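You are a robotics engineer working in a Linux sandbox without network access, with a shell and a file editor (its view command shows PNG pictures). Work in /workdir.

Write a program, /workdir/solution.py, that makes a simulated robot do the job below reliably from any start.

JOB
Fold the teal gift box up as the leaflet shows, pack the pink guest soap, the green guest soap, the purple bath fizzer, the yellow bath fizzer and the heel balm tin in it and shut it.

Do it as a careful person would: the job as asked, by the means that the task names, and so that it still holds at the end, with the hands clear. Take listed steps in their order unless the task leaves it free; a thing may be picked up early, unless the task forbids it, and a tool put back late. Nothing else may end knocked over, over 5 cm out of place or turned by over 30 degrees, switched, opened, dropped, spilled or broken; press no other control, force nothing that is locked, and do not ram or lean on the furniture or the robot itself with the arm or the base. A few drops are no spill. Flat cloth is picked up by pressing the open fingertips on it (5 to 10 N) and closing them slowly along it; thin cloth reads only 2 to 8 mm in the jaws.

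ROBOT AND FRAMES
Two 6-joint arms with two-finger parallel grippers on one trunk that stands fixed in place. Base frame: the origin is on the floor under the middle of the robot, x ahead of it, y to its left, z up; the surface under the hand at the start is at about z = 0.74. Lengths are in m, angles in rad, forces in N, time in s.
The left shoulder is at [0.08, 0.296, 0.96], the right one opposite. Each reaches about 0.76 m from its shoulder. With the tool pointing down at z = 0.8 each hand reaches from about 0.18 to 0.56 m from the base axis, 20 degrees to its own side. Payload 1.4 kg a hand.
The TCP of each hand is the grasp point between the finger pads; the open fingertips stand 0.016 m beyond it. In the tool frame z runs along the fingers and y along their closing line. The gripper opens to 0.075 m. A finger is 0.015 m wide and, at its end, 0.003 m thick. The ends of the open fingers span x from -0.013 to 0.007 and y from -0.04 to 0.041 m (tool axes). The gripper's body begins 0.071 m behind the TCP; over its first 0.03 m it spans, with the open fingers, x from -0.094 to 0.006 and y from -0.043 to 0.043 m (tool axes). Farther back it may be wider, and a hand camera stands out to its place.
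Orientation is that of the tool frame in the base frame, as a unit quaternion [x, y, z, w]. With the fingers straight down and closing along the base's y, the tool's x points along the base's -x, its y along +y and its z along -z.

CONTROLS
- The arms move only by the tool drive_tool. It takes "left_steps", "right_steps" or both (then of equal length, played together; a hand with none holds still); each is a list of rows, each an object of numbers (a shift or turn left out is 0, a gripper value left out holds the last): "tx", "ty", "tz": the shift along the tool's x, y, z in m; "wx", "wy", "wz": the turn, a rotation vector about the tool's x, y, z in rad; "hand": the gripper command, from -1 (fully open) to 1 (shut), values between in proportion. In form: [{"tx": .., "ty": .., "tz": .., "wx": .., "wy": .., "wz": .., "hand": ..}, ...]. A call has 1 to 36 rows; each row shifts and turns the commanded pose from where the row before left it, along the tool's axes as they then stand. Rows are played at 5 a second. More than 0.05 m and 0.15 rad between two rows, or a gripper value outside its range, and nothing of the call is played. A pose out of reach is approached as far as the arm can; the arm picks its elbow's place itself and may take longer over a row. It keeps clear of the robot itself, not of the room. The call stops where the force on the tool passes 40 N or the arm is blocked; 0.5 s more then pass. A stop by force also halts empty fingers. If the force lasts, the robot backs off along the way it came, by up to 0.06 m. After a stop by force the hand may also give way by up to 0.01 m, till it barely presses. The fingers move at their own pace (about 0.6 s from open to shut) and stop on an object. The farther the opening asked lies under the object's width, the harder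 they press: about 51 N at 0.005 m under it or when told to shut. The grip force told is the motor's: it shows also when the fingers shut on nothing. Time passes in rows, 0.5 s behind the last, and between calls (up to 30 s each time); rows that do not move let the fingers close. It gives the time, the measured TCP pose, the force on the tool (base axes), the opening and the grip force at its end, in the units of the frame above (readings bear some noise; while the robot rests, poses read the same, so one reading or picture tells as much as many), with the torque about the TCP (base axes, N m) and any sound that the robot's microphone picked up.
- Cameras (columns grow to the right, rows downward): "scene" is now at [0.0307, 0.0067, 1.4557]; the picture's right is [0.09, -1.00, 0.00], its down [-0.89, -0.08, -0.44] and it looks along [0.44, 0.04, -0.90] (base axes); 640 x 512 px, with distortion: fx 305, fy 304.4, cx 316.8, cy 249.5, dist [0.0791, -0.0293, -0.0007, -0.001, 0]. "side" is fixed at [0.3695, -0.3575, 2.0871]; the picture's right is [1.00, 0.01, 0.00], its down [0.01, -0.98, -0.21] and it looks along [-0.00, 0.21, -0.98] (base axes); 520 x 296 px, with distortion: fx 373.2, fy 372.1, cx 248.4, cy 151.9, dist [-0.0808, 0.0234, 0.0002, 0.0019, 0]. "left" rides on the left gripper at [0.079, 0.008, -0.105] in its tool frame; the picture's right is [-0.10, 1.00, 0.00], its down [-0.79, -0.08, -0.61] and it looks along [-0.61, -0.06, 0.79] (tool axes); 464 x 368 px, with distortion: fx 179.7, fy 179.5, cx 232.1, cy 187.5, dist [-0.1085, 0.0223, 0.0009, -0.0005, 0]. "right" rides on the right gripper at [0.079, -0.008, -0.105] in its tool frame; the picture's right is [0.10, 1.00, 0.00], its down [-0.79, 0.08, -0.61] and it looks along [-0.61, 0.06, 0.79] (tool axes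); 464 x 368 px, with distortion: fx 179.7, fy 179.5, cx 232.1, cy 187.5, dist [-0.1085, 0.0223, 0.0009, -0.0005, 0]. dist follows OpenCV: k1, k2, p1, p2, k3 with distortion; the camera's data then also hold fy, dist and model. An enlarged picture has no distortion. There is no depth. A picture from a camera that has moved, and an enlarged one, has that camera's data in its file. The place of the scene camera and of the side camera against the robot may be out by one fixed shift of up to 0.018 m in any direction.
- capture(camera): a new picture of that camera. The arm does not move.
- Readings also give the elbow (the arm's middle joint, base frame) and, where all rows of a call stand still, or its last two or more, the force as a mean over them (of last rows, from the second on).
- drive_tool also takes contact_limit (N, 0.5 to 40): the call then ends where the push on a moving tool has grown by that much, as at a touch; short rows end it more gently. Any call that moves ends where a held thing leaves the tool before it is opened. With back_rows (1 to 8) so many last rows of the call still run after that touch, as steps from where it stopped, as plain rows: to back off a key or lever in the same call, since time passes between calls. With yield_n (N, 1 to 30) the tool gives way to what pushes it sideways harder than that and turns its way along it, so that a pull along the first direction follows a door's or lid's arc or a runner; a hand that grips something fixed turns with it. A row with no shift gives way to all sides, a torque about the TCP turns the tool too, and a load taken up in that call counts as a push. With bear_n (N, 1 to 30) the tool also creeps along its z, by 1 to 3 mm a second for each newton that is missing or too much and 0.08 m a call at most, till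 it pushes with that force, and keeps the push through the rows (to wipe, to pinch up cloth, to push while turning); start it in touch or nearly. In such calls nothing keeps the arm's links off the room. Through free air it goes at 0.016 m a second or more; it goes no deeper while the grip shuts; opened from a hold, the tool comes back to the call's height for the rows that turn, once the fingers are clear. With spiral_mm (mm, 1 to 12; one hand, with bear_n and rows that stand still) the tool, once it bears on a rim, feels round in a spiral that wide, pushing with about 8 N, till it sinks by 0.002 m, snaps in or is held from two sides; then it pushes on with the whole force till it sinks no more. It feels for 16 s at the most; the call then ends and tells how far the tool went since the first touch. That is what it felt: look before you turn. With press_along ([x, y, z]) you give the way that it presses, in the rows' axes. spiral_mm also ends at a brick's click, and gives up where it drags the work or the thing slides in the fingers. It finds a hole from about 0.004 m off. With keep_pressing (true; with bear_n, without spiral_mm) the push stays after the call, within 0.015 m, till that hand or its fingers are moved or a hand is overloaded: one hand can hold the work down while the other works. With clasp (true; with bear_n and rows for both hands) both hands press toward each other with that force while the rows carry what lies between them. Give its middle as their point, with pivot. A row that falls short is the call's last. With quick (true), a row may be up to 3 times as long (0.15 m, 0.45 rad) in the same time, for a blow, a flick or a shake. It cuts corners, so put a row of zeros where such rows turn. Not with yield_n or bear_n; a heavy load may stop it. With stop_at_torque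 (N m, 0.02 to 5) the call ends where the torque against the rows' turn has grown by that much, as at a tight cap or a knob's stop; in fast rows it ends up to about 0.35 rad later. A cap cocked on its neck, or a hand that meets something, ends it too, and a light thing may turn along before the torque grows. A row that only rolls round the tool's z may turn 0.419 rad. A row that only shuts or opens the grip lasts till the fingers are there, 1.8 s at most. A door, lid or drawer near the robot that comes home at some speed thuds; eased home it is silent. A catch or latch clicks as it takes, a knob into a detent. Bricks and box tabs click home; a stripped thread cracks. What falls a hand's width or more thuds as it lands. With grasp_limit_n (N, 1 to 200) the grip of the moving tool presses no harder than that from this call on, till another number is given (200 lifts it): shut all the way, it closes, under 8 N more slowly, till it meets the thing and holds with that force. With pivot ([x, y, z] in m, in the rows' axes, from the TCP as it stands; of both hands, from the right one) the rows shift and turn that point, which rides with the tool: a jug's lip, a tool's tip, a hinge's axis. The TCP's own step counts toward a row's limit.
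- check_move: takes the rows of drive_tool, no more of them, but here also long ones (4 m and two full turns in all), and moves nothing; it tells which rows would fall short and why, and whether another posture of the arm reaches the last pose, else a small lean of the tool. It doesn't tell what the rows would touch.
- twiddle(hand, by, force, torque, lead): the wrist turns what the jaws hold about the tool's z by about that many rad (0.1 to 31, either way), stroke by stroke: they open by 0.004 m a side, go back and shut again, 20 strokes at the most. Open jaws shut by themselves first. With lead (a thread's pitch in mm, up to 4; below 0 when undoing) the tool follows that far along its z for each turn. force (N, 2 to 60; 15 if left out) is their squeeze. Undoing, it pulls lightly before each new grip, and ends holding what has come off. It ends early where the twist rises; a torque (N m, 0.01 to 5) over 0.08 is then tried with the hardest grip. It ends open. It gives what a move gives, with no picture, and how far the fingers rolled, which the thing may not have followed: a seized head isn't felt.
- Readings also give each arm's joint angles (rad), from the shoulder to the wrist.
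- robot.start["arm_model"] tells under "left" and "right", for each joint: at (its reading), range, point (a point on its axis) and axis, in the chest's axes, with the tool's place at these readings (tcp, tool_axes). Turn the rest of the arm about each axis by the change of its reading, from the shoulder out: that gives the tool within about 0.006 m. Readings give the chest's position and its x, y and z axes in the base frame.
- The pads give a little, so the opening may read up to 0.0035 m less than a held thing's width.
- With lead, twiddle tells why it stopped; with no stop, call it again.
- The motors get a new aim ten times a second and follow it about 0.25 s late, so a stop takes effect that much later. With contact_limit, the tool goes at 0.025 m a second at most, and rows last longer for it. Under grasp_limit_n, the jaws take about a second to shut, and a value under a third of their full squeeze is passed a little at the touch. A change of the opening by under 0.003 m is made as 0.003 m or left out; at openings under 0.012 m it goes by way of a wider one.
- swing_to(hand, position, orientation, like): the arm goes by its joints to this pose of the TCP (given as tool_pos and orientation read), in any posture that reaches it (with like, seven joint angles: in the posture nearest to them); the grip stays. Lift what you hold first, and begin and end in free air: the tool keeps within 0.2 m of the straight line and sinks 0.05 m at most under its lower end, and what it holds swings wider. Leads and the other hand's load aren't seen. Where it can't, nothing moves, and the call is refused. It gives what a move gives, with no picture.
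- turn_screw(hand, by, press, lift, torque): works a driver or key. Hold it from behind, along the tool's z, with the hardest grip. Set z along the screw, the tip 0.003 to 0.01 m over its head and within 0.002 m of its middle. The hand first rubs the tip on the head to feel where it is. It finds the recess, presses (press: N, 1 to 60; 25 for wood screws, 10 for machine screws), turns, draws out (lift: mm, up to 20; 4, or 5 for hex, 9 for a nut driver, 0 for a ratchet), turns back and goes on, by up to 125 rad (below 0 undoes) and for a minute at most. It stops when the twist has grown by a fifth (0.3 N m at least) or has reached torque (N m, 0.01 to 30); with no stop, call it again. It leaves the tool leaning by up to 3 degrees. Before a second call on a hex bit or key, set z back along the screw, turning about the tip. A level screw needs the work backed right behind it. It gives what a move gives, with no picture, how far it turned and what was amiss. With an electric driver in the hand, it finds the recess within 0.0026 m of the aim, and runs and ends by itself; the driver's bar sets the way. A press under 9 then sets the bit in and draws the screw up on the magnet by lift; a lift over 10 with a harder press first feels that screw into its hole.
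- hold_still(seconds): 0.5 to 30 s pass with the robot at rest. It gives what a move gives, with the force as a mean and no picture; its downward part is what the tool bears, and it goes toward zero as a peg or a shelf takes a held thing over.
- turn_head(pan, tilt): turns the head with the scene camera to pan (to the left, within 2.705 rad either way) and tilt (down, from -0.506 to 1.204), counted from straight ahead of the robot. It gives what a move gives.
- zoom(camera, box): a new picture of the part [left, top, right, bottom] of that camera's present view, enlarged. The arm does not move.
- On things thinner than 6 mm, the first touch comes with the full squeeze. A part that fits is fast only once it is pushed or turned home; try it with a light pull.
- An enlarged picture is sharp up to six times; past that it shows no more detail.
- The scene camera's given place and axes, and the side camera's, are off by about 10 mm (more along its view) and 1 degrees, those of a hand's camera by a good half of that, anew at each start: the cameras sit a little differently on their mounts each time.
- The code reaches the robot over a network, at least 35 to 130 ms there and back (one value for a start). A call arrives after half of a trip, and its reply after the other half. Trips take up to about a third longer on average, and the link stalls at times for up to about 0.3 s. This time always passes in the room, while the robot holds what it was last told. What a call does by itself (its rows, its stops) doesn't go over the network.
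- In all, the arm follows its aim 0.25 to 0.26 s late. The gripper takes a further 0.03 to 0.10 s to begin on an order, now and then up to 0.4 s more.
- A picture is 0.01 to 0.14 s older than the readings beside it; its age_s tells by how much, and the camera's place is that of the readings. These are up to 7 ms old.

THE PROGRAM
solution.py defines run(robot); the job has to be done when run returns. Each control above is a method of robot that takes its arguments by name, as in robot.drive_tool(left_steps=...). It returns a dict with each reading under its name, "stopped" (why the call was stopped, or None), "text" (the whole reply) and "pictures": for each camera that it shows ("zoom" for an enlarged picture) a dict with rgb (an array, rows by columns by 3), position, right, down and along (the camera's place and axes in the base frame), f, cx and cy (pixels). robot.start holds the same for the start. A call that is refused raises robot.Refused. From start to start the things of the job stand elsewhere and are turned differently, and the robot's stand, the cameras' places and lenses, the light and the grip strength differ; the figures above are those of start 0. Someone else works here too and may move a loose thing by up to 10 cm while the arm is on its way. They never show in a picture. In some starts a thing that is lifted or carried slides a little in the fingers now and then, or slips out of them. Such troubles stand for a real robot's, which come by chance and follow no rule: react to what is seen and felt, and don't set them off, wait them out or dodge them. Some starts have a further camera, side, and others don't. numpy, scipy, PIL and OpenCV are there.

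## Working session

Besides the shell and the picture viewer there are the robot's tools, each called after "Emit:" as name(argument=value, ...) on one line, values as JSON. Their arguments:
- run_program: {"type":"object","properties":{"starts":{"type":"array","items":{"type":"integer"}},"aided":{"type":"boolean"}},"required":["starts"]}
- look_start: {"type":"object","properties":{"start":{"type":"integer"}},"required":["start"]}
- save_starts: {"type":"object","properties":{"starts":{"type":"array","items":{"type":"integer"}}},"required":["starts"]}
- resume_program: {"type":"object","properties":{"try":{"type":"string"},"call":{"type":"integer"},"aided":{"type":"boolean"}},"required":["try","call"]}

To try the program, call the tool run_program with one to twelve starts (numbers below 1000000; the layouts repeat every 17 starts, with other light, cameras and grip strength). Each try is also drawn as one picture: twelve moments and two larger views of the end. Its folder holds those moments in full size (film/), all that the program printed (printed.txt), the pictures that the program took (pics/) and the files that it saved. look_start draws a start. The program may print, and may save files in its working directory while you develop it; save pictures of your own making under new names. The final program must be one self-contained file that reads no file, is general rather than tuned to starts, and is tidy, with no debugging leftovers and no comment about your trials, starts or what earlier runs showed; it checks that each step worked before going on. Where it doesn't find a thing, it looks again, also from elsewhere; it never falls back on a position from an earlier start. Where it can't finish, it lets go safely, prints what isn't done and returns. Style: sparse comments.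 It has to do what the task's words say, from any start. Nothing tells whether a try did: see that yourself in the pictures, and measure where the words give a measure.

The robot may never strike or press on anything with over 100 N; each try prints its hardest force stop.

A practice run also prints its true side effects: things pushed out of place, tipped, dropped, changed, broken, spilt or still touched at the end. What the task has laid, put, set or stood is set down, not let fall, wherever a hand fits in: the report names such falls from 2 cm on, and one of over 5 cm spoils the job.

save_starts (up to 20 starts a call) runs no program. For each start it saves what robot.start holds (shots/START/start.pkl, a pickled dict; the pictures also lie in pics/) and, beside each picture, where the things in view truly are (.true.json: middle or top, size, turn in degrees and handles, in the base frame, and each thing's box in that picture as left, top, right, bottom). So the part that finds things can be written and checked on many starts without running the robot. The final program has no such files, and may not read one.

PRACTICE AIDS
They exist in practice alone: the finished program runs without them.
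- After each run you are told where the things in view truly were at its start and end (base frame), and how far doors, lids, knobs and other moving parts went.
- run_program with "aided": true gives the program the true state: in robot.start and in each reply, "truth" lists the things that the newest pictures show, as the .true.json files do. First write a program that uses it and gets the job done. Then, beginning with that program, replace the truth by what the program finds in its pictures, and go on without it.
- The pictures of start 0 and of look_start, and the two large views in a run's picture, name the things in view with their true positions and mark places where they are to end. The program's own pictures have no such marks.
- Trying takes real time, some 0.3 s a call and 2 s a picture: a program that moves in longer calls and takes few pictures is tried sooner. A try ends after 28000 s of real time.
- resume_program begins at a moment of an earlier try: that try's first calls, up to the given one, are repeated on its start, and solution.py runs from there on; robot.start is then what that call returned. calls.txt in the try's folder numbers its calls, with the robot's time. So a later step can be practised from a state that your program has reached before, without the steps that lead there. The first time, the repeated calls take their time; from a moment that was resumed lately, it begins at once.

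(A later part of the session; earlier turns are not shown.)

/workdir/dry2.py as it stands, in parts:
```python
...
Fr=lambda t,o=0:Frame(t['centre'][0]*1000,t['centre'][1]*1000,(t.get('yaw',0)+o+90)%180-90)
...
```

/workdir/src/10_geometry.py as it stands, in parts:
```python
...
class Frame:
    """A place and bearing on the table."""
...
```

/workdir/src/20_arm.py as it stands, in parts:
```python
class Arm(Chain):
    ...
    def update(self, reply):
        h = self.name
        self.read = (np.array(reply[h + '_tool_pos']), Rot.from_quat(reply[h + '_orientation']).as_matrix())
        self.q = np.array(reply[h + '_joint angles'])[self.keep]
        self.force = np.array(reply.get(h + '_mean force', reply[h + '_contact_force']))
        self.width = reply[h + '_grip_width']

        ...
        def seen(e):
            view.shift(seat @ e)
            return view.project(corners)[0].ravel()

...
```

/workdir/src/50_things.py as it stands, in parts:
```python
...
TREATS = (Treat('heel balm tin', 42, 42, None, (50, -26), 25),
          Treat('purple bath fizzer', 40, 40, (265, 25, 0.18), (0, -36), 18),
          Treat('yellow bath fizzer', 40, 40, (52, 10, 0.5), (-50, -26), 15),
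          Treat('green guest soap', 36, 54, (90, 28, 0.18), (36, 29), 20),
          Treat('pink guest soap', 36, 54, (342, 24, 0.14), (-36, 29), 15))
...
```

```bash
    def pinch(self, angle, radius, jaws, press=0):
        """The fingers on both faces of the panel."""
        return At(np.r_[self.hinge, 1.5] + radius * self.along(angle), self.hand(angle - 90), jaws, -press * EZ)


FAR_SIDE = Crease('far side', (91.5, -20), 0, 51.4, 270)
NEAR_SIDE = Crease('near side', (-91.5, -40), 180, 51.4, 270, 48, -12)
FAR_WING = Crease('far wing', (87.3, -225), 0, 42.9, 90)
NEAR_WING = Crease('near wing', (-87.3, -225), 180, 42.9, 90, 44, -12)
FLAP = Crease('flap', (-35, -285.5), -90, 45.5, 180)
INNER = Crease('inner', (0, 139.4), 90, 49, 180, 46)


class Creaser(Bench):
    """Bends panels up with one hand. The card springs back by a third or more, so each bend goes well beyond."""

    def fold_up(self, crease, least, furthest=163, vital=True):
        def stroke():
            angle = self.angles[crease.name]
            if angle < 9:
                self.lift(crease)
            elif angle < 47 + crease.back:
                self.wedge(crease, furthest)
            else:
                self.bend_over(crease, furthest)

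        self.persist(vital and f'the {crease.name} does not stay up', lambda: self.angles[crease.name] >= least,
                     stroke, (crease.name, -3, 108), tries=8 if vital else 2)

    def lift(self, crease):
        """Grips the flat panel between its crease and its edge and rolls the hand."""
        at, wide, most = crease.astride, crease.length + 6, crease.roll
        held = wide - 9
        self.approach('right', at(-4, wide, wide, 1).backed(12))
        self.go(right=[at(-4, wide, wide, 1)] + [at(-4, wide, wide, 1, 20, 0.7)] * 2, pace=5)
        self.go(right=[at(-4, held + 2, 0, -1, 20, 0.7)] * 4 + [at(-3, held + 1, 0, -2, 20, 0.3, 4)], grip=18)
        self.go(right=[at(roll, held, 0, -3, 20, pull=4) for roll in np.r_[0:18:7j, 23:most:6j, [most] * 6]])
        self.go(right=[at(most - 22, held, None, -3, 20), at(most - 27, held, wide, -3, 10),
                       at(most - 30, held, wide, -3).backed(5), at(0, wide, wide, 0).backed(15),
                       at(0, wide, wide, 0).backed(70)])

    def wedge(self, crease, furthest):
        """The same for a panel that is part way up: its edge catches on the outer finger's pad."""
        at, wide = crease.astride, crease.length * cos(self.angles[crease.name]) + 14
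        self.approach('right', at(-3, wide, wide + 4, 6).backed(12))
        self.go(right=[at(-3, wide, wide, 6).backed(4), at(-3, wide, wide, 6, 3), at(-3, wide, wide, 6, 4)], pace=10)
        self.go(right=[at(-3, wide - 14, 0, -1, 4)] * 8, grip=10)
        held = min(self.rig.opening('right'), wide)
        most = min(crease.roll, furthest - np.degrees(np.arccos(min(held / crease.length, 1))))
        held = held if held > 10 else wide - 16
        self.go(right=[at(-3, held, 0, -2, 11)] + [at(roll, held, 0, 0, 18) for roll in np.r_[5:most:9j, [most] * 8]])
        self.go(right=[at(0.62 * most, held, None, 0, 18), at(0.52 * most, held, wide, 0, 9),
                       at(0.42 * most, held, wide, 0).backed(5), at(0, held, wide, 0).backed(15),
                       at(0, held, wide, 0).backed(70)])

    def bend_over(self, crease, furthest):
        """Pinches the panel near its edge, turns it in as far as the hand can lean, and pries it down the rest."""
        angle, radius, leaning = self.angles[crease.name], crease.length - 15, min(furthest, 160 + 2.5 * crease.back)
        slant = 15 * abs(cos(angle - crease.back))

        def pry(to, press):
            sunk = 7.5 * sin(to - leaning) * crease.along(leaning + 90)
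            return crease.pinch(to, radius, 0, press)._replace(turn=crease.hand(leaning - 90)).shifted(sunk)

        around = At(crease.pinch(angle, radius, 0).point + slant / 2 * crease.along(crease.back),
                    crease.hand(crease.back), slant + 19)
        self.approach('right', around.backed(20), 40)
        self.go(right=[around] * 2, pace=10)
        self.go(right=[around._replace(jaws=0)] + [crease.pinch(90 + crease.back, radius, 0)] * 5, pace=6, grip=22)
        self.go(right=[crease.pinch(to, radius, 0, np.interp(to, (90, 125), (1, 9))) for to in np.r_[90:leaning:7j, leaning]])
        way_back = []
        if furthest > leaning:
            self.go(right=[pry(*step) for step in np.linspace((leaning + 4, 12), (furthest, 21), 4)[[0, 1, 2, 3, 3, 3]]])
            way_back = [pry(150, 8), pry(leaning, 3)]
        self.rig.wait(4)
        free = min(98, leaning - 23)
        self.go(right=way_back + [crease.pinch(to, radius, 0) for to in np.linspace(min(leaning, 127), free, 5)]
                + [crease.pinch(free, radius, 30)] * 3 + [crease.pinch(free, radius + 50, 30)])

    def flatten(self, crease):
        """Folds a standing panel right over with the outer finger while the inner one holds the card down."""
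        def at(roll, span, press=0, share=0):
            return crease.astride(roll, span, span, crease.length + 4, press, share)

        self.approach('right', crease.astride(0, 75, 75, 25).backed(12))
        self.go(right=[at(8, 75).backed(8)])
        self.rig.settle('right')
        self.go(right=[at(8, 75), at(8, 75, 22)], pace=5)
        for roll, span, share in ((28, 60, 0.1), (35, 45, 0.3), (33, 32, 0.6), (25, 22, 0.8), (12, 17, 0.8), (4, 17, 0.8)):
            self.go(right=[at(roll, span, 22, share)], pace=3, swing=0.08, ease=True)
        self.rig.wait(4)
        self.go(right=[at(20, 30, 15, 0.6), at(25, 50, 11, 0.3), at(15, 72)], pace=5, ease=True)
        self.go(right=[at(15, 72).backed(80)])

    def carry(self, place):
        """Slides the box to a place by a side wall that is up."""
        def slide():
            walls = [wall for wall in (FAR_SIDE, NEAR_SIDE) if self.angles[wall.name] > 70]
            wall = walls[-int(self.box.at[0] - self.origin[0] > 410)]
            self.approach('right', wall.pinch(85, 60, 30), 30)
            self.go(right=[wall.pinch(85, 25, 30)] + [wall.pinch(85, 25, 0)] * 6, grip=20)
            self.box = place
            self.go(right=[wall.pinch(85, 25, 0)] * 2 + [wall.pinch(85, 25, 30)] * 3 + [wall.pinch(85, 90, 30)],
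                    pace=12, swing=0.06)

        self.persist('the box does not come along', lambda: self.box.apart(place) < 22, slide)
EOF
cat > src/80_folder.py <<'EOF'


def yz(angle):
    return np.array([0, cos(angle), sin(angle)])


def on_front(front, radius):
    """The point of the front wall where the left hand works, so far from its foot."""
    return np.array([-10, 81.6, 1.5]) + radius * yz(front)


def on_lid(back, lid, x, radius, above):
    """A point so far from the lid's hinge and so far off its inner face."""
    way = 180 - back - lid
    return np.array([x, -81.6, 1.5]) + 50.9 * yz(180 - back) + radius * yz(way) + above * yz(way - 90)


def on_flap(back, lid, flap, x, radius, outside=0):
    return on_lid(back, lid, x, 153 + radius * cos(flap) + outside * sin(flap), radius * sin(flap) - outside * cos(flap))


def across_front(lean, pitch):
    """A hand that closes across the front wall, its fingers leaning toward the back wall and away from the robot."""
    return about(EX, -lean) @ tool(0, pitch)


class Folder(Creaser):
    """The leaflet's steps up to the open box."""

    def fold_sides(self):
        if self.box.at[0] - self.origin[0] < 400:
            self.fold_up(FAR_SIDE, 78)
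            self.carry(self.before_robot(405, -200, 0))
        self.fold_up(NEAR_SIDE, 78)
        self.carry(self.before_robot(385, -200, -7))
        self.fold_up(FAR_SIDE, 78)

    def fold_ears(self):
        # Once the ears stand, the hand no longer gets at the inner wall's crease.
        self.fold_up(INNER, 12, 50)
        for place, sy in (('front', 1), ('back', -1)):
            for end, sx in (('far', 1), ('near', -1)):
                ear = f'{end} {place} ear'
                self.persist(f'the {ear} does not stay in', lambda: self.angles[ear] >= 78,
                             lambda: self.turn_ear(sx, sy, max(self.angles[ear], 0)), (ear, -15, 110))

    def turn_ear(self, sx, sy, start):
        radius, wall = 42 if sx > 0 else 32, about(EY, 4 * sx)

        def at(angle, jaws, press=0, height=35):
            point = (91.5 * sx, 78.4 * sy, 1.5) + wall @ (-sx * radius * sin(angle), sy * radius * cos(angle), height)
            pitch = np.interp(height, (40, 85), (22, 8)) * (sx > 0)
            return At(point, wall @ tool(camera=180 + sx * sy * (max(angle, 12) - 90)) @ about(EY, -pitch), jaws, -press * EZ)

        self.approach('right', at(start, 30, height=85), 0)
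        self.go(right=[at(start, 30)] + [at(start + 6, 0)] * 4 + [at(start + 12, 0)] * 2, swing=0.12, grip=45)
        self.go(right=[at(angle, 0, np.interp(angle, (12, 30), (2, 9))) for angle in np.linspace(start + 18, 152, 18)])
        self.rig.wait(4)
        self.go(right=[at(angle, 0, np.interp(angle, (85, 130), (0, 9))) for angle in np.linspace(152, 88, 9)]
                + [at(88, 30)] * 3 + [at(88, 30, height=85)])

    def hook(self):
        return self.angles['top'] + self.angles['inner']

    def fold_front(self):
        self.carry(self.before_robot(385, -200, -3))
        ranges = ('front', 0, 95), ('inner', -50, 110)
        self.persist('the top of the front wall takes no crease', lambda: self.angles['front'] >= 9 and self.hook() >= 50,
                     self.crease_top, *ranges)
        self.rig.clicks = 0
        self.persist('the inner wall does not stay down', lambda: self.angles['front'] >= 80, self.roll_over, *ranges)
        self.release()

    def hold_base(self):
        if 'right' not in self.holding:
            at = At((0, -45, 4), across_front(-25, 15), 0)
            self.approach('right', at.shifted(80 * EZ), 0)
            self.go(right=[at.shifted(10 * EZ)])
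            self.holding.add('right')
            self.go(right=[at, at._replace(push=-24 * EZ)], pace=5)

    def crease_top(self):
        """Pulls the front wall up by the inner one, then bends it at the first of the two creases between them,
        which is the stiffer and would not give by itself."""
        def pinch(front, way, jaws, pull=0, radius=26):
            return At(on_front(front, 57.8) + radius * yz(way), across_front(90 - way, np.interp(way, (35, 60), (8, 25))),
                      jaws, pull * yz(front + 90))

        def deep(front, way, jaws, press=0, radius=-1):
            return At(on_front(front, 50.8) + radius * yz(way), across_front(90 - way, np.interp(way, (45, 60, 105), (12, 20, 38))),
                      jaws, press * yz(front - 90))

        self.hold_base()
        front, way = self.angles['front'], self.angles['front'] + self.hook()
        if way < 35:
            way_in = [pinch(0, 40, 28)._replace(point=(-10, y, z) + 14 * yz(130))
                      for y, z in ((205, 60), (200, 12), (178, 7), (168, 10))] + [pinch(0, 40, 0)] * 6
        else:
            way_in = [pinch(front, way, 28, radius=85), pinch(front, way, 28)] + [pinch(front, way, 0)] * 6
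        self.approach('left', way_in[0], 0)
        self.go(left=way_in[1:], grip=35)
        self.go(left=[pinch(5, 42, 0, 3), pinch(15, 48, 0, 4)] + [pinch(55, 66, 0, 4)] * 3 + [pinch(28, 50, 0)], pace=8, swing=0.12)
        self.go(left=[pinch(26, 48, 20)] * 3 + [deep(25, 48, 20, radius=15)] + [deep(25, 48, 20)] * 2 + [deep(25, 48, 0)] * 6, pace=10)
        self.go(left=[deep(20, 70, 0, 4), deep(14, 92, 0, 6)] + [deep(8, 112, 0, 8)] * 2, pace=5, swing=0.12)
        self.rig.wait(3)
        self.go(left=[deep(30, 114, 0, 2)] + [deep(60, 116, 0, -1)] * 2, pace=8)
        self.rig.wait(3)
        self.angles.update(front=18, top=49, inner=20)
        self.go(left=[deep(42, 100, 0)] + [deep(42, 100, 30)] * 3 + [deep(42, 100, 30, radius=75)], swing=0.12)

    def roll_over(self):
        """The outer finger raises the front wall, and the inner one rolls the inner wall down and draws it home."""
        def under(front, radius, lean, jaws, push=(0, 0), gap=1.5):
            return At(on_front(front, radius) + gap * yz(front - 90) - jaws / 2 * yz(-lean),
                      across_front(lean, np.interp(lean, (30, 55), (25, 8))), jaws, (0, *push))

        def squeeze(y, lean, press=0):
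            return At((-10, y, 17), across_front(lean, 28), 0, -press * EZ)

        self.hold_base()
        front = self.angles['front']
        self.approach('left', under(70, 125, 25, 75), 0)
        self.go(left=[under(front + 10, 85, 45, 75), under(front, 62, 52, 75, gap=10), under(front, 40, 52, 75, gap=10)])
        self.rig.servo(self.box, 'left', [
            under(55, 40, 50, 75, (-2, 1)), under(72, 40, 48, 75, (-4, 1)), under(85, 39, 45, 75, (-5, 0)),
            under(90, 38, 43, 52, (-5, 0)), under(90, 38, 34, 44, (-4, -2)), under(90, 37, 20, 42, (-3, -5)),
            under(90, 35, 10, 40, (-2, -7), 2.5), under(90, 30, 4, 36, (0, -8), 3), under(90, 24, 3, 28, (0, -8), 3)],
            most=15, pace=6, swing=0.08, ease=True)
        self.go(left=[squeeze(70, -4, 3)] * 3 + [squeeze(72, 1), squeeze(74, 5), squeeze(76, 8), squeeze(77, 7), squeeze(78, 3)]
                + [squeeze(78, 0)] * 2, pace=3, swing=0.12, grip=200)
        for _ in range(3):
            for lean in (-5, 4, -6, 0):
                self.go(left=[squeeze(78, lean, 3).shifted(-EZ)] * 3, swing=0.12)
            if self.rig.opening('left') < 12:
                self.angles.update(front=90, top=74, inner=105)
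                break
        loose = squeeze(78, 0)._replace(jaws=30)
        self.go(left=[loose] * 4 + [loose.shifted(75 * EZ)])
        self.rig.park('left')

    def seat_tabs(self):
        """Presses on the top of the front wall till both tabs have clicked into their slots."""
        places = iter((0, 45, -45, 0))

        def press():
            x = next(places)
            at = At((x, 76, 55), tool(camera=255), 0)
            self.approach('right', at.backed(7), 30)
            self.rig.servo(self.box, 'right', [at.backed(4)] * 2 + [at._replace(push=-force * EZ) for force in (6, 15, 22)],
                           most=26, pace=4)
            self.go(right=[at.backed(1), at.backed(35)])
            pressed.append(x)

        pressed = []
        self.loose -= {'inner'}
        self.persist('the tabs do not click into their slots', lambda: pressed and self.rig.clicks >= 2, press)
        self.loose = {'far back ear', 'near back ear'}
        self.angles.update(dict.fromkeys(('front', 'top', 'inner', 'far side', 'near side', 'far front ear', 'near front ear'), 89.5))

    def fold_wing(self, wing):
        self.fold_up(wing, 70)
        self.persist(f'the {wing.name} does not stay up', lambda: self.angles[wing.name] >= 90,
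                     lambda: self.flatten(wing._replace(camera=270 - wing.bearing)), (wing.name, 45, 120), tries=2)

    def fold_lid(self):
        self.fold_wing(FAR_WING)
        least = max(self.origin[0] + 325, self.table.near_edge + 65)
        self.carry(min((self.before_robot(385, -170, yaw) for yaw in range(25)),
                       key=lambda place: abs(place.moved(*NEAR_WING.hinge).at[0] - least)))
        self.fold_wing(NEAR_WING)
        self.fold_up(FLAP, 48, 103)
        self.fold_wing(NEAR_WING)
        self.carry(self.before_robot(385, -85, 0))
        self.fold_wing(FAR_WING)

    def nudge_ear(self, sx):
        at = At((45 * sx, -110, 35), tool(camera=220 if sx > 0 else 180), 0)
        self.approach('right', at, 55)
        self.go(right=[at.shifted(41 * EY)] * 3 + [at, at.backed(55)], pace=15)

    def raise_back(self):
        for ear, sx in (('far back ear', 1), ('near back ear', -1)):
            self.persist(None, lambda: self.angles[ear] >= 83, lambda: self.nudge_ear(sx), (ear, 45, 110), tries=2)
        ranges = ('back', 0, 90), ('lid', -15, 30)
        self.persist('the lid does not stay off the table', lambda: self.lid_height() > 45, self.lift_lid, *ranges)
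        self.persist('the back wall does not stay up', lambda: self.lid_height() > 100, self.push_back_up, *ranges)
        self.release()

    def lid_height(self):
        return on_lid(self.angles['back'], self.angles['lid'], 0, 135, 0)[2]

    def hold_front(self):
        if 'left' not in self.holding:
            at = At((-30, 78, 32), across_front(-1, 35), 0)
            self.approach('left', at._replace(jaws=30).shifted(45 * EZ), 0, 110)
            self.holding.add('left')
            self.go(left=[at._replace(jaws=30)] + [at] * 6 + [at._replace(push=-8 * EZ)], pace=25, grip=45)

    def lift_lid(self):
        """Lifts the lid by its flap, so that it stays high enough for a finger to get behind it."""
        def pinch(back, lid, flap, jaws, pull=0, radius=27):
            return At(on_flap(back, lid, flap, -25, radius), tool(90, 90 - back - lid - flap), jaws, pull * yz(90 - back - lid))

        self.hold_front()
        now = self.angles['back'], self.angles['lid'], self.angles['flap']
        self.approach('right', pinch(*now, 30, radius=60), 30)
        self.go(right=[pinch(*now, 30)] + [pinch(*now, 0)] * 6, grip=20)
        self.go(right=[pinch(20, 5, 60, 0, 1.5), pinch(40, 8, 55, 0, 1.5), pinch(62, 8, 45, 0, 1.5)], pace=12)
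        self.rig.wait(3)
        self.angles.update(back=24)
        self.go(right=[pinch(45, 3, 55, 0), pinch(27, 0, 60, 0)] + [pinch(27, 0, 60, 30)] * 3
                + [pinch(27, 0, 60, 30, radius=80)], pace=12)

    @staticmethod
    def behind(back, lid, radius, push=0, gap=4, drag=0):
        """The shut right hand with its tip on the outside of the lid."""
        way = 180 - back - lid
        return At(on_lid(back, lid, 0, radius, -gap), tool(90, 38), 0, push * (yz(way - 90) - drag * yz(way)))

    def way_behind(self):
        back, lid = self.angles['back'], self.angles['lid']
        near = self.behind(back, lid, 135, gap=35)
        return [At((-20, -315, 170), tool(90, 10), 0), At((-10, -320, max(near.point[2], 70)), tool(90, 30), 0), near]

    def get_behind(self):
        self.approach('right', self.way_behind()[0], 0)
        self.go(right=self.way_behind()[1:])

    def push_back_up(self):
        behind = self.behind
        self.hold_front()
        self.get_behind()
        self.go(right=[behind(self.angles['back'] + 12, 2, 132, 0.5, 12), behind(54, 4, 132, 1), behind(70, 6, 132, 1.5),
                       behind(88, 9, 130, 2), behind(90, 14, 130, 2.3)], pace=10)
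        self.rig.wait(4)
        self.angles.update(back=38, lid=0)
        self.go(right=[behind(70, 3, 135), behind(45, 0, 138)] + self.way_behind()[::-1], pace=15)

    def shut_lid(self):
        ranges = ('back', 20, 95), ('lid', -10, 100)
        self.persist('the flap does not go in behind the inner wall', lambda: self.lid_turn() >= 160, self.tuck_flap, *ranges)
        self.loose = {'back', 'lid'}
        self.persist('the lid does not stay down', lambda: self.lid_turn() >= 177.5, self.press_lid, ('lid', 60, 100))

    def lid_turn(self):
        return self.angles['back'] + self.angles['lid']

    def bring_lid_over(self):
        """The right hand pushes the lid over the box, which the left one keeps from sliding."""
        stop = At((-10, 85, 44), tool(-90, 60), 0)
        self.approach('left', stop.shifted(15 * EY), 45, 95)
        self.go(left=[stop])
        self.holding.add('left')
        self.get_behind()
        back, lid = self.angles['back'], self.angles['lid']
        for to_back, to_lid, radius, push in ((70, 3, 136, 1), (88, 6, 132, 1.8), (90, 20, 126, 2.3), (90, 35, 118, 2.3), (90, 55, 108, 2.3)):
            self.go(right=[self.behind(max(back, to_back), max(lid, to_lid), radius, push, drag=0.4)], pace=10)
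        self.angles.update(back=88, lid=55)
        if self.fit(self.rig.zoom(self.corners(), 35), [('lid', 0, 75)]) and self.lid_turn() < 133:
            raise Snag('the lid has caught on something')
        self.go(left=[stop.shifted((0, 40, 11))])

    def tuck_flap(self):
        """The left hand bends the flap in and leads it down behind the inner wall; the right one backs the box."""
        rig = self.rig

        def span(point, push=(0, 0), lean=23, jaws=49, finger=1):
            R = across_front(lean, 20)
            return At(point - finger * jaws / 2 * R[:, 1], R, jaws, (0, *push), finger * jaws / 2)

        def flap(lid, angle, gap=2.5):
            return on_flap(90, lid, angle, -10, 28, gap)

        def backing(y, z, push=0):
            return At((0, y, z), tool(90, 38), 0, push * EY)

        def feel_box():
            self.box = self.box.moved(0, self.box.local(rig.arms['right'].tip)[1] + 84.5)

        self.bring_lid_over()
        self.go(left=[span(point, lean=40) for point in ((-10, 135, 135), flap(55, 60, 20), flap(55, 60, 10))])
        rig.settle('left')
        self.go(left=[span(flap(56, 70), (-0.7, -1.5), 40)] * 2, pace=5)
        self.go(right=[backing(-40, 120), backing(-105, 70), backing(-100, 42), backing(-85, 42), backing(-85, 42, 0.5)], pace=15)
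        self.go(left=[span(flap(60, 88), (-2.5, -1), 28)] * 2, right=[backing(-85, 42, 1.5)] * 2, pace=5, swing=0.12)
        feel_box()
        self.go(left=[span(flap(64, 104), (-3.5, -1))] * 2, right=[backing(-85, 42, 2.5)] * 2, pace=5)
        feel_box()
        extra = rig.servo(self.box, 'left', [span(flap(lid, 104), (-3.5, -1.5)) for lid in (66, 69)], pace=4)
        feel_box()
        rig.servo(self.box, 'left', [span((-10, 68, z), (-3.5, -2)) for z in (65, 55)], extra=extra, pace=4)
        self.go(left=[span((-10, 24, 72), (0, -3), 12, 72, -1)] * 2, right=[backing(-86, 42)] * 2, pace=4, swing=0.05, ease=True)
        self.angles.update(back=87, lid=83)
        self.go(left=[span(point, (0, 0), 12, 72, -1) for point in ((-10, 26, 80), (-10, 60, 140), (-10, 220, 150))],
                right=[backing(-100, 44), backing(-280, 100)], pace=15)
        self.holding = set()

    def press_lid(self):
        def at(height, press=0):
            return At((0, 45, height), tool(90, 15), 0, -press * EZ)

        self.approach('right', at(85), 25)
        self.rig.servo(self.box, 'right', [at(70, 1), at(62, 2), at(57, 2.5), at(57, 2.5)], most=6, pace=4)
        self.rig.wait(2)
        self.go(right=[at(58), at(90)], pace=10)
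        self.rig.park('right')
EOF
cat > src/85_packer.py <<'EOF'


class Packer(Bench):
    """Moves the treats and their tray."""

    def survey(self):
        self.find_treats(np.array([450, 130]), 230)
        self.find_tray(np.median([spot.at[:2] for spot in self.spots.values()], axis=0))
        self.table = FreeTable(self.rig.overview(), self.box, self.tray)
        self.tray_home = self.tray

    def tray_reach(self):
        """How far the tray spreads to either side of its middle."""
        return abs(self.tray.R[1, :2]) @ TRAY / 2

    def make_room(self):
        least = self.origin[1] + self.tray_reach() + 20
        if self.tray.at[1] < least - 12:
            self.slide_tray(self.table.place_for_tray(self.tray, least))

    def put_tray_back(self):
        self.find_tray(self.tray.at[:2])
        if self.tray.apart(self.tray_home) > 30:
            most = self.tray_home.at[1] - self.tray_reach() - 100
            self.persist('the box is in the way of the tray', lambda: self.box.at[1] < most + 8, lambda: self.push_box(most))
            self.slide_tray(self.tray_home)

    def push_box(self, to_y):
        at = At((0, 84, 33), tool(-90, 42, 90), 70)
        self.approach('left', at.shifted(15 * EY), 45)
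        self.box = self.box.moved(0, to_y - self.box.at[1])
        self.go(left=[at, at, at.backed(80)], pace=10)

    def slide_tray(self, place):
        """Takes the tray by its left rim, on the line of the move through its middle."""
        rig = self.rig
        for _ in range(4):
            tray = self.tray
            place = Frame(*place.at[:2], tray.yaw + (place.yaw - tray.yaw + 90) % 180 - 90)
            if tray.apart(place) < 25:
                return
            quarter = round(tray.yaw / 90)
            half_x, half_y = np.roll(TRAY, quarter) / 2
            start, end = tray.moved(0, 0, -90 * quarter), place.moved(0, 0, -90 * quarter)
            dx, dy, _ = start.local(end.world([0, 0, 0]))
            at = At((np.clip(half_y * dx / (dy or 1), 45 - half_x, half_x - 45), half_y - 2, 5), tool(0, 15), 24)
            try:
                rig.travel(start, 'left', at.shifted(25 * EZ))
                rig.settle('left')
                rig.go(start, left=[at] * 2 + [at._replace(jaws=0)] * 6, pace=8, grip=30)
                rig.go(end, left=[at._replace(jaws=0)] * 3 + [at] * 3 + [at.shifted(60 * EZ)], pace=8, swing=0.04)
            except Snag:
                self.release()
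            self.find_tray((tray.at + place.at)[:2] / 2)
        raise Stuck('the tray does not come along')

    def astray(self):
        """The treats that are not at their places, those in the box first."""
        off = [treat for treat in TREATS if np.linalg.norm(self.spots[treat].at - self.box.moved(*treat.place).at) > 12]
        return sorted(off, key=lambda treat: self.wall_distance(self.spots[treat].at) > 0)

    def wall_distance(self, point):
        """How far a point of the table lies outside the box's walls."""
        return (abs(self.box.local(ROOM.world(point))[:2]) - (91.5, 79)).max()

    def pack(self):
        missed = {}
        for _ in range(16):
            self.find_treats((self.box.at + self.tray.at)[:2] / 2, self.box.apart(self.tray.moved(0, 0, self.box.yaw - self.tray.yaw)) / 2 + 100)
            if not self.astray():
                return
            treat = self.astray()[0]
            try:
                self.look()
                lean = self.pick(treat, missed)
                self.put(treat, lean)
            except Snag:
                self.set_down()
        raise Stuck(f'the {treat.name} is not in the box')

    def grasp(self, treat, spot):
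        """The grip within reach that leaves the fingers most room, and how far it leans."""
        def room(bearing):
            hand = Frame(*spot.at[:2], bearing)
            fingers = [hand.moved(x, side * (treat.width / 2 + 12)).at for side in (-1, 1) for x in (-5, 12)]
            gaps = [np.linalg.norm(finger - self.spots[other].at) - other.length / 2
                    for finger in fingers for other in TREATS if other != treat]
            gaps += [abs(self.wall_distance(finger)) - 8 for finger in fingers]
            return min(gaps + [self.table.room[self.table.cell(hand.moved(30, 0).at)] - 45, 12])

        arm, options = self.rig.arms['left'], []
        for bearing in range(-105, 76, 15) if treat.width == treat.length else (spot.yaw - 180, spot.yaw):
            for lean in range(treat.lean, 39, 5):
                at = At(spot.at + 8.5 * EZ, tool(bearing, lean, bearing + 180), treat.width + 20)
                if arm.reaches(ROOM, at):
                    options.append((0.3 * lean + 0.03 * abs(bearing + 25) - room(bearing), at, lean))
                    break
        if not options:
            raise Stuck(f'the {treat.name} is out of reach')
        return min(options, key=lambda option: option[0])[1:]

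    def pick(self, treat, missed):
        """Where the hand camera does not find the treat, the scene camera has to see it there a second time."""
        rig, spot = self.rig, self.spots[treat]
        rig.travel(ROOM, 'left', self.grasp(treat, spot)[0].shifted(60 * EZ))
        rig.settle('left')
        seen = find_treat(rig.hand_view('left'), treat, spot.at[:2], 18)
        if not seen and np.linalg.norm(missed.get(treat, ROOM).at - spot.at) > 5:
            missed[treat] = spot
            raise Snag('it is not where it was')
        at, lean = self.grasp(treat, seen or spot)
        rig.go(ROOM, left=[at.shifted(60 * EZ), at.shifted(22 * EZ)])
        rig.settle('left')
        rig.go(ROOM, left=[at] * 2 + [at._replace(jaws=0)] * 7, pace=10, grip=12)
        self.check_hold(treat)
        return lean

    def check_hold(self, treat):
        if abs(self.rig.opening('left') - treat.width) > 8:
            raise Snag('it is not in the hand')

    def put(self, treat, lean):
        """Carries the treat low, lifts it over the front wall and sets it down."""
        rig, bearing = self.rig, -30 * (treat.width == treat.length)
        at = At(np.r_[treat.place, 7.5], tool(bearing, lean, bearing + 180), 0)
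        start = At(self.box.local(rig.goals['left'].point), self.box.R.T @ rig.goals['left'].turn, 0)
        low = start.shifted(35 * EZ)
        before_wall = low.shifted(-max(low.point[1] - 135, 0) * EY)
        self.go(left=[low, before_wall, before_wall.shifted(35 * EZ), at.shifted(70 * EZ)], pace=20)
        self.check_hold(treat)
        self.go(left=[at.shifted(28 * EZ)], pace=20)
        rig.settle('left')
        self.check_hold(treat)
        self.go(left=[at.shifted(height * EZ) for height in (18, 10, 4, 1, 0, 0)])
        free = at._replace(jaws=treat.width + 8)
        self.go(left=[free] * 3 + [free.shifted(20 * EZ), free.shifted(80 * EZ)])

    def set_down(self):
        """Lowers whatever the left hand still holds till it rests, and lets go."""
        rig = self.rig
        if rig.opening('left') > 12 and rig.goals['left'].jaws == 0:
            here = ROOM.local(rig.arms['left'].tip)
            try:
                rig.servo(ROOM, 'left', [At(np.r_[here[:2], z], rig.goals['left'].turn) for z in np.arange(here[2], 8, -10)], most=4)
            except Snag:
                pass
        self.release()
EOF
cat > src/90_run.py <<'EOF'


class Job(Folder, Packer):
    def get_ready(self):
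        self.find_box()
        for hand in HANDS:
            self.calibrate(hand)
        self.survey()

    def steps(self):
        return [('find the box and the treats', self.get_ready),
                ('make room for folding', self.make_room),
                ('fold the sides up', self.fold_sides),
                ('fold the ears in', self.fold_ears),
                ('raise the front wall and roll the inner wall over', self.fold_front),
                ('press the tabs into their slots', self.seat_tabs),
                ("fold the lid's wings and flap up", self.fold_lid),
                ('raise the back wall', self.raise_back),
                ('pack the treats', self.pack),
                ('shut the lid', self.shut_lid),
                ('put the tray back', self.put_tray_back)]


def run(robot):
    job = Job(Rig(robot))
    steps = job.steps()
    try:
        while steps:
            steps[0][1]()
            steps.pop(0)
        print('The box is folded, packed and shut.')
    except (Snag, Stuck, robot.Refused) as trouble:
        print(f'Stopped: {trouble}. Not done: ' + '; '.join(name for name, _ in steps) + '.')
        job.set_down()
    try:
        job.rig.park(*HANDS)
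    except Snag as trouble:
        print(f'The hands are not parked: {trouble}.')
EOF
./build.sh; cat > dry2.py <<'EOF'
"""dry2.py [layouts]: whole job on the fake robot"""
from dry import *
import json,glob
def truth(k):
    T={}
    for f in glob.glob(f'/workdir/shots/{k}/pics/*.true.json'):
        d=json.load(open(f)); d=d if isinstance(d,list) else d.get('things',d)
        T.update({t['name']:t for t in d})
    return T
Fr=lambda t,o=0:Frame(t['centre'][0]*1000,t['centre'][1]*1000,(t.get('yaw',0)+o+90)%180-90)
Bench.look=lambda s,*r:None; Bench.fit=lambda s,*a:False; Rig.zoom=lambda s,*a:None
class BF:
    def __init__(s,*a):pass
    def misfit(s): return 0
G['BoxFit']=BF
def after(name,f):
    old=getattr(Job,name)
    def _g(s,*a): r=old(s,*a); f(s,*a); return r
    setattr(Job,name,_g)
after('lift',lambda s,c:s.angles.update({c.name:22}))
after('wedge',lambda s,c,f:s.angles.update({c.name:45}))
after('bend_over',lambda s,c,f:s.angles.update({c.name:85 if f>120 else 60}))
after('flatten',lambda s,c:s.angles.update({c.name:100}))
after('turn_ear',lambda s,sx,sy,e:s.angles.update({f"{'far' if sx>0 else 'near'} {'front' if sy>0 else 'back'} ear":82}))
after('nudge_ear',lambda s,sx:s.angles.update({f"{'far' if sx>0 else 'near'} back ear":85}))
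after('roll_over',lambda s:setattr(s.rig,'clicks',2))
after('press_lid',lambda s:s.angles.update(lid=92))
after('put',lambda s,t,l:s.spots.update({t:s.box.moved(*t.place)}))
Job.check_hold=lambda s,t:None; Rig.hand_view=lambda s,h:None; G['find_treat']=lambda v,t,n,r:JOB[0].spots[t]
Rig.opening=lambda s,h:40 if h=='right' else 8
Job.find_treats=lambda s,*a:s.rig.park('left',height=95)
def find_tray(s,near):
    new=Frame(*(2*near-s.tray.at[:2]),s.tray.yaw)
    for t in TREATS:
        if s.wall_distance(s.spots[t].at)>0: s.spots[t]=Frame(*(s.spots[t].at+new.at-s.tray.at)[:2],s.spots[t].yaw)
    s.tray=new; s.rig.park('left')
Job.find_tray=find_tray
def where2():
    f=sys._getframe(1)
    while f:
        if isinstance(f.f_locals.get('self'),Bench) and not f.f_code.co_name.startswith(('_','<')) and f.f_code.co_name not in('go','approach'):
            c=f.f_locals.get('crease'); return f.f_code.co_name+(':'+sh(c.name) if c else '')
        f=f.f_back
    return ''
import dry; dry.where=where2
if __name__=='__main__':
  for k in map(int,sys.argv[1:] or range(17)):
    T=truth(k); j=fresh(Fr(T['teal gift box'])); D['rows']=0
    j.tray=j.tray_home=Fr(T['soap tray']); j.spots={t:Fr(T[t.name],90) for t in TREATS}
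    j.table=FreeTable(View(Fake(k).start['pictures']['scene']),j.box,j.tray); j.table.blocked[:]=0; j.table.room[:]=100
    j.table.near_edge={5:270,6:300,7:300,9:300,12:300}.get(k,210)
    try:
        for name,step in j.steps()[1:]: step()
    except Stuck as e: print(e)
    print(k,I([*j.tray_home.at[:2],j.tray_home.yaw]),f"{D['rows']/5:.0f}s",report(),flush=True)
EOF
time python dry2.py 0 1
```

```text
Traceback (most recent call last):
  File "/workdir/dry2.py", line 49, in <module>
    j.tray=j.tray_home=Fr(T['soap tray']); j.spots={t:Fr(T[t.name],90) for t in TREATS}
                          ~^^^^^^^^^^^^^
KeyError: 'soap tray'

real	0m0.924s
user	0m0.805s
sys	0m0.159s
```

```bash
cd /workdir; python - <<'EOF'
import json,glob
for k in range(17):
    T={}
    for f in glob.glob(f'/workdir/shots/{k}/pics/*.true.json'):
        d=json.load(open(f)); d=d if isinstance(d,list) else d.get('things',d)
        T.update({t['name']:t for t in d})
    print(k,' '.join(f"{n.split()[0][:4]}({t['centre'][0]*1000:.0f},{t['centre'][1]*1000:.0f}"+(f",{t.get('yaw',0):.0f})" if 'fizz' not in n and 'tin' not in n else ')') for n,t in sorted(T.items()) if 'centre' in t and not n.startswith('teal')))
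EOF
python t9.py 2>&1 | grep -o "tray.*"
```

```text
0 gree(392,138,-87) heel(472,180) pink(310,220,-87) purp(310,138) yell(392,220)
1 gree(516,61,95) heel(437,17) pink(600,-19,95) purp(598,63) yell(518,-21)
2 gree(392,88,-87) heel(472,130) pink(310,170,-87) purp(310,88) soap(390,130,-90) yell(392,170)
3 gree(376,170,99) heel(301,120) pink(466,97,99) purp(458,179) soap(383,129,96) yell(385,89)
4 gree(392,88,-87) heel(472,130) pink(310,170,-87) purp(310,88) soap(390,130,-90) yell(392,170)
5 gree(540,9,-82) heel(616,59) pink(451,84,-82) purp(458,2) soap(534,51,-85) yell(532,91)
6 gree(492,138,-87) heel(572,180) pink(410,220,-87) purp(410,138) soap(490,180,-90) yell(492,220)
7 gree(492,138,-87) heel(572,180) pink(410,220,-87) purp(410,138) soap(490,180,-90) yell(492,220)
8 gree(442,-12,-87) heel(522,30) pink(360,70,-87) purp(360,-12) soap(440,30,-90) yell(442,70)
9 gree(492,188,-87) heel(572,230) pink(410,270,-87) purp(410,188) soap(490,230,-90) yell(492,270)
10 gree(479,27,-85) heel(557,72) pink(394,106,-85) purp(397,24) yell(475,109)
11 gree(392,188,-87) heel(472,230) pink(310,270,-87) purp(310,188) soap(390,230,-90) yell(392,270)
12 gree(492,38,-87) heel(572,80) pink(410,120,-87) purp(410,38) yell(492,120)
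13 gree(342,88,-87) heel(422,130) pink(260,170,-87) purp(260,88) soap(340,130,-90) yell(342,170)
14 gree(392,88,-87) heel(472,130) pink(310,170,-87) purp(310,88) soap(390,130,-90) yell(392,170)
15 gree(392,138,-87) heel(472,180) pink(310,220,-87) purp(310,138) soap(390,180,-90) yell(392,220)
16 gree(388,89,-89) heel(469,128) pink(309,175,-89) purp(306,93) soap(387,131,-92) yell(391,171)
```

```bash
cd /workdir && python - <<'EOF'
s=open('dry2.py').read()
s=s.replace("j.tray=j.tray_home=Fr(T['soap tray']); j.spots={t:Fr(T[t.name],90) for t in TREATS}","j.spots={t:Fr(T[t.name],90) for t in TREATS}; j.tray=j.tray_home=Frame(*(j.spots[TREATS[2]].at+j.spots[TREATS[3]].at)[:2]/2,j.spots[TREATS[3]].yaw-3)")
open('dry2.py','w').write(s)
EOF
time (python dry2.py 0 1 2 3 4 5 6 7 8 > /tmp/a.txt 2>&1 & python dry2.py 9 10 11 12 13 14 15 16 >/tmp/b.txt 2>&1; wait); cat /tmp/a.txt /tmp/b.txt
```

```text
0 392,179,0 714s bend_over:fs.r.miss=6 hold_front.l.trunk=2 release.l.trunk=13
1 517,20,2 748s bend_over:fs.r.miss=5 hold_front.l.trunk=2 release.l.trunk=13
2 392,129,0 703s bend_over:fs.r.miss=5 hold_front.l.trunk=2 release.l.trunk=13
3 380,130,6 714s lift:fs.r.trunk=7 wedge:fs.r.trunk=5 bend_over:fs.r.trunk=16 hold_front.l.trunk=2 release.l.trunk=13 pick.l.trunk=2 put.l.trunk=2
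4 392,129,0 703s bend_over:fs.r.miss=5 hold_front.l.trunk=2 release.l.trunk=13
5 536,50,5 744s lift:ns.r.miss=7 wedge:ns.r.miss=13 bend_over:ns.r.miss=14 bend_over:fs.r.miss=5 hold_front.l.trunk=2 release.l.trunk=13
6 492,179,0 711s lift:ns.r.miss=204 wedge:ns.r.miss=208 bend_over:ns.r.miss=174 bend_over:fs.r.miss=5 wedge:nw.r.miss=3 bend_over:nw.r.miss=33 hold_front.l.trunk=2 release.l.trunk=13
7 492,179,0 710s lift:ns.r.miss=112 wedge:ns.r.miss=146 bend_over:ns.r.miss=165 bend_over:fs.r.miss=5 wedge:nw.r.miss=3 bend_over:nw.r.miss=33 hold_front.l.trunk=2 release.l.trunk=13
8 442,29,0 742s bend_over:fs.r.miss=5 hold_front.l.trunk=2 release.l.trunk=13
9 492,229,0 713s lift:ns.r.miss=198 wedge:ns.r.miss=201 bend_over:ns.r.miss=173 slide.r.miss=330 lift:fs.r.miss=331 wedge:fs.r.miss=314 bend_over:fs.r.miss=312 lift:inner.r.miss=311 turn_ear.r.miss=347 hold_base.r.miss=311 release.r.miss=243 press.r.miss=328 lift:fw.r.miss=321 wedge:fw.r.miss=320 bend_over:fw.r.miss=311 flatten:fw.r.miss=315 wedge:nw.r.miss=3 bend_over:nw.r.miss=33 hold_front.l.trunk=2 release.l.trunk=13
10 477,68,2 741s lift:ns.r.miss=53 wedge:ns.r.miss=62 bend_over:ns.r.miss=88 bend_over:fs.r.miss=5 hold_front.l.trunk=2 release.l.trunk=13
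11 392,229,0 707s bend_over:fs.r.miss=5 hold_front.l.trunk=2 release.l.trunk=13
12 492,79,0 739s lift:ns.r.miss=55 wedge:ns.r.miss=65 bend_over:ns.r.miss=93 bend_over:fs.r.miss=5 wedge:nw.r.miss=3 bend_over:nw.r.miss=33 hold_front.l.trunk=2 release.l.trunk=13
13 342,129,0 714s lift:fs.r.trunk=10 wedge:fs.r.trunk=8 bend_over:fs.r.trunk=17 hold_front.l.trunk=2 release.l.trunk=13 pick.l.trunk=38 put.l.trunk=23
14 392,129,0 713s bend_over:fs.r.miss=76 hold_front.l.trunk=2 release.l.trunk=13
15 392,179,0 705s lift:ns.r.miss=4 wedge:ns.r.miss=10 bend_over:ns.r.miss=11 bend_over:fs.r.miss=5 hold_front.l.trunk=2 release.l.trunk=13
16 390,130,-2 713s hold_front.l.trunk=2 release.l.trunk=13
real	1m1.431s
user	1m53.786s
sys	0m0.271s
```

```bash
cd /workdir && cat dev/hull.py; python - <<'EOF'
import pickle,collections
G=pickle.load(open('runs/011_start0/guard.pkl','rb'))
print(type(G),len(G)); seen=set()
import re
for g in G:
    t=[e for e in (g if isinstance(g,(list,tuple)) else g.values()) if isinstance(e,(str,dict))]
    k=re.sub(r'[-\d.]+','',str(t))
    if k not in seen: seen.add(k); print(str(t)[:420])
    if len(seen)>5: break
EOF
grep -rh -o ".\{60\}hand out of reach.\{90\}" runs/0[4-8]*/printed.txt | head -8
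```

```text
HULL = np.array([[2, -1, 11, 6], [19, -1, -11, 18], [-14, 0, -36, 15], [-23, 0, -56, 17], [-90, -5, -45, 16],
                 [-15, 40, -74, 18], [-8, -36, -72, 15], [-60, 33, -83, 19], [-83, -30, -80, 22],
                 [-43, -10, -130, 31], [-46, -2, -169, 42], [87, 7, -117, 23], [40, 1, -103, 10],
                 [69, 1, 77, 43], [51, 1, 36, 37], [2, 2, 5, 58], [59, 0, -1, 36], [118, -1, -3, 35]]) / 1000
HULL_LINK = np.array([0] * 13 + [1] * 3 + [2] * 2)


def gap_to_trunk(balls):
    reach = np.hypot(np.maximum(balls[:, 0] - 0.1475, 0), np.maximum(balls[:, 2] - 0.848, 0))
    return (reach - HULL[:, 3]).min() - 0.014


def gap_between(a, b):
    return (np.linalg.norm(a[:, None] - b, axis=2) - HULL[:, 3:] - HULL[:, 3]).min() + 0.019


def hull(self, q):
    """Centres of the balls (HULL) that stand for the hand, the wrist and the forearm."""
    p, R, P, A = self.forward(q)
    out = np.sign(A[4] @ (P[4] - P[3])) * A[4]
    down = np.cross(out, A[3])
    back = unit(P[2] - P[3])
    origins = np.array([p, P[3], P[3]])
    frames = np.array([R * [1, 1 if self.name == 'left' else -1, 1],
                       np.c_[out, A[3], down * np.sign(down @ (P[4] - P[3]))],
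                       np.c_[back, A[3], np.cross(back, A[3])]])
    return origins[HULL_LINK] + np.einsum('kij,kj->ki', frames[HULL_LINK], HULL[:, :3])

Arm.hull=hull
<class 'list'> 480
['body', "right hand would fall short: row 2 (row 2: the arm would meet the robot's body; short by 0.012 m and 0.0 rad; no clear posture reaches the last pose from here; it does with the tool turned by [-0.052, 0.262, 0.017] rad about the base axes)"]
['body', 'every row is in reach']
['body', "right hand would fall short: row 2 (row 2: the arm would meet the robot's body; short by 0.082 m and 0.0 rad; no clear posture reaches the last pose from here)"]
['body', 'right hand would fall short: row 2 (row 2: the arm would meet the other arm; short by 0.179 m and 0.0 rad; another posture of the arm reaches the last pose)']
['body', 'right hand would fall short: row 1, 2 (row 1: the arm would meet the other arm; short by 0.012 m and 0.017 rad; no clear posture reaches the last pose from here; it does with the tool turned by [-0.105, 0.175, -0.175] rad about the base axes)']
['arm', 'right hand would fall short: row 2 (row 2: the arm would meet the other arm; short by 0.061 m and 0.0 rad; another posture of the arm reaches the last pose)']
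,3,9 w=3.2/33 [411 -204 18 t0] front=5 inner=24 top=82 left hand out of reach, approached as far as the arm can: row 12 (row 12: joint 4 at its end (1 is at the should
-64,86 e=-14,161,72 F=2,1,0 w=48.5/0 [388 -169 9 t0]  right hand out of reach, approached as far as the arm can: row 5 (row 5: joint 6 at its end (1 is at the shoulder
```

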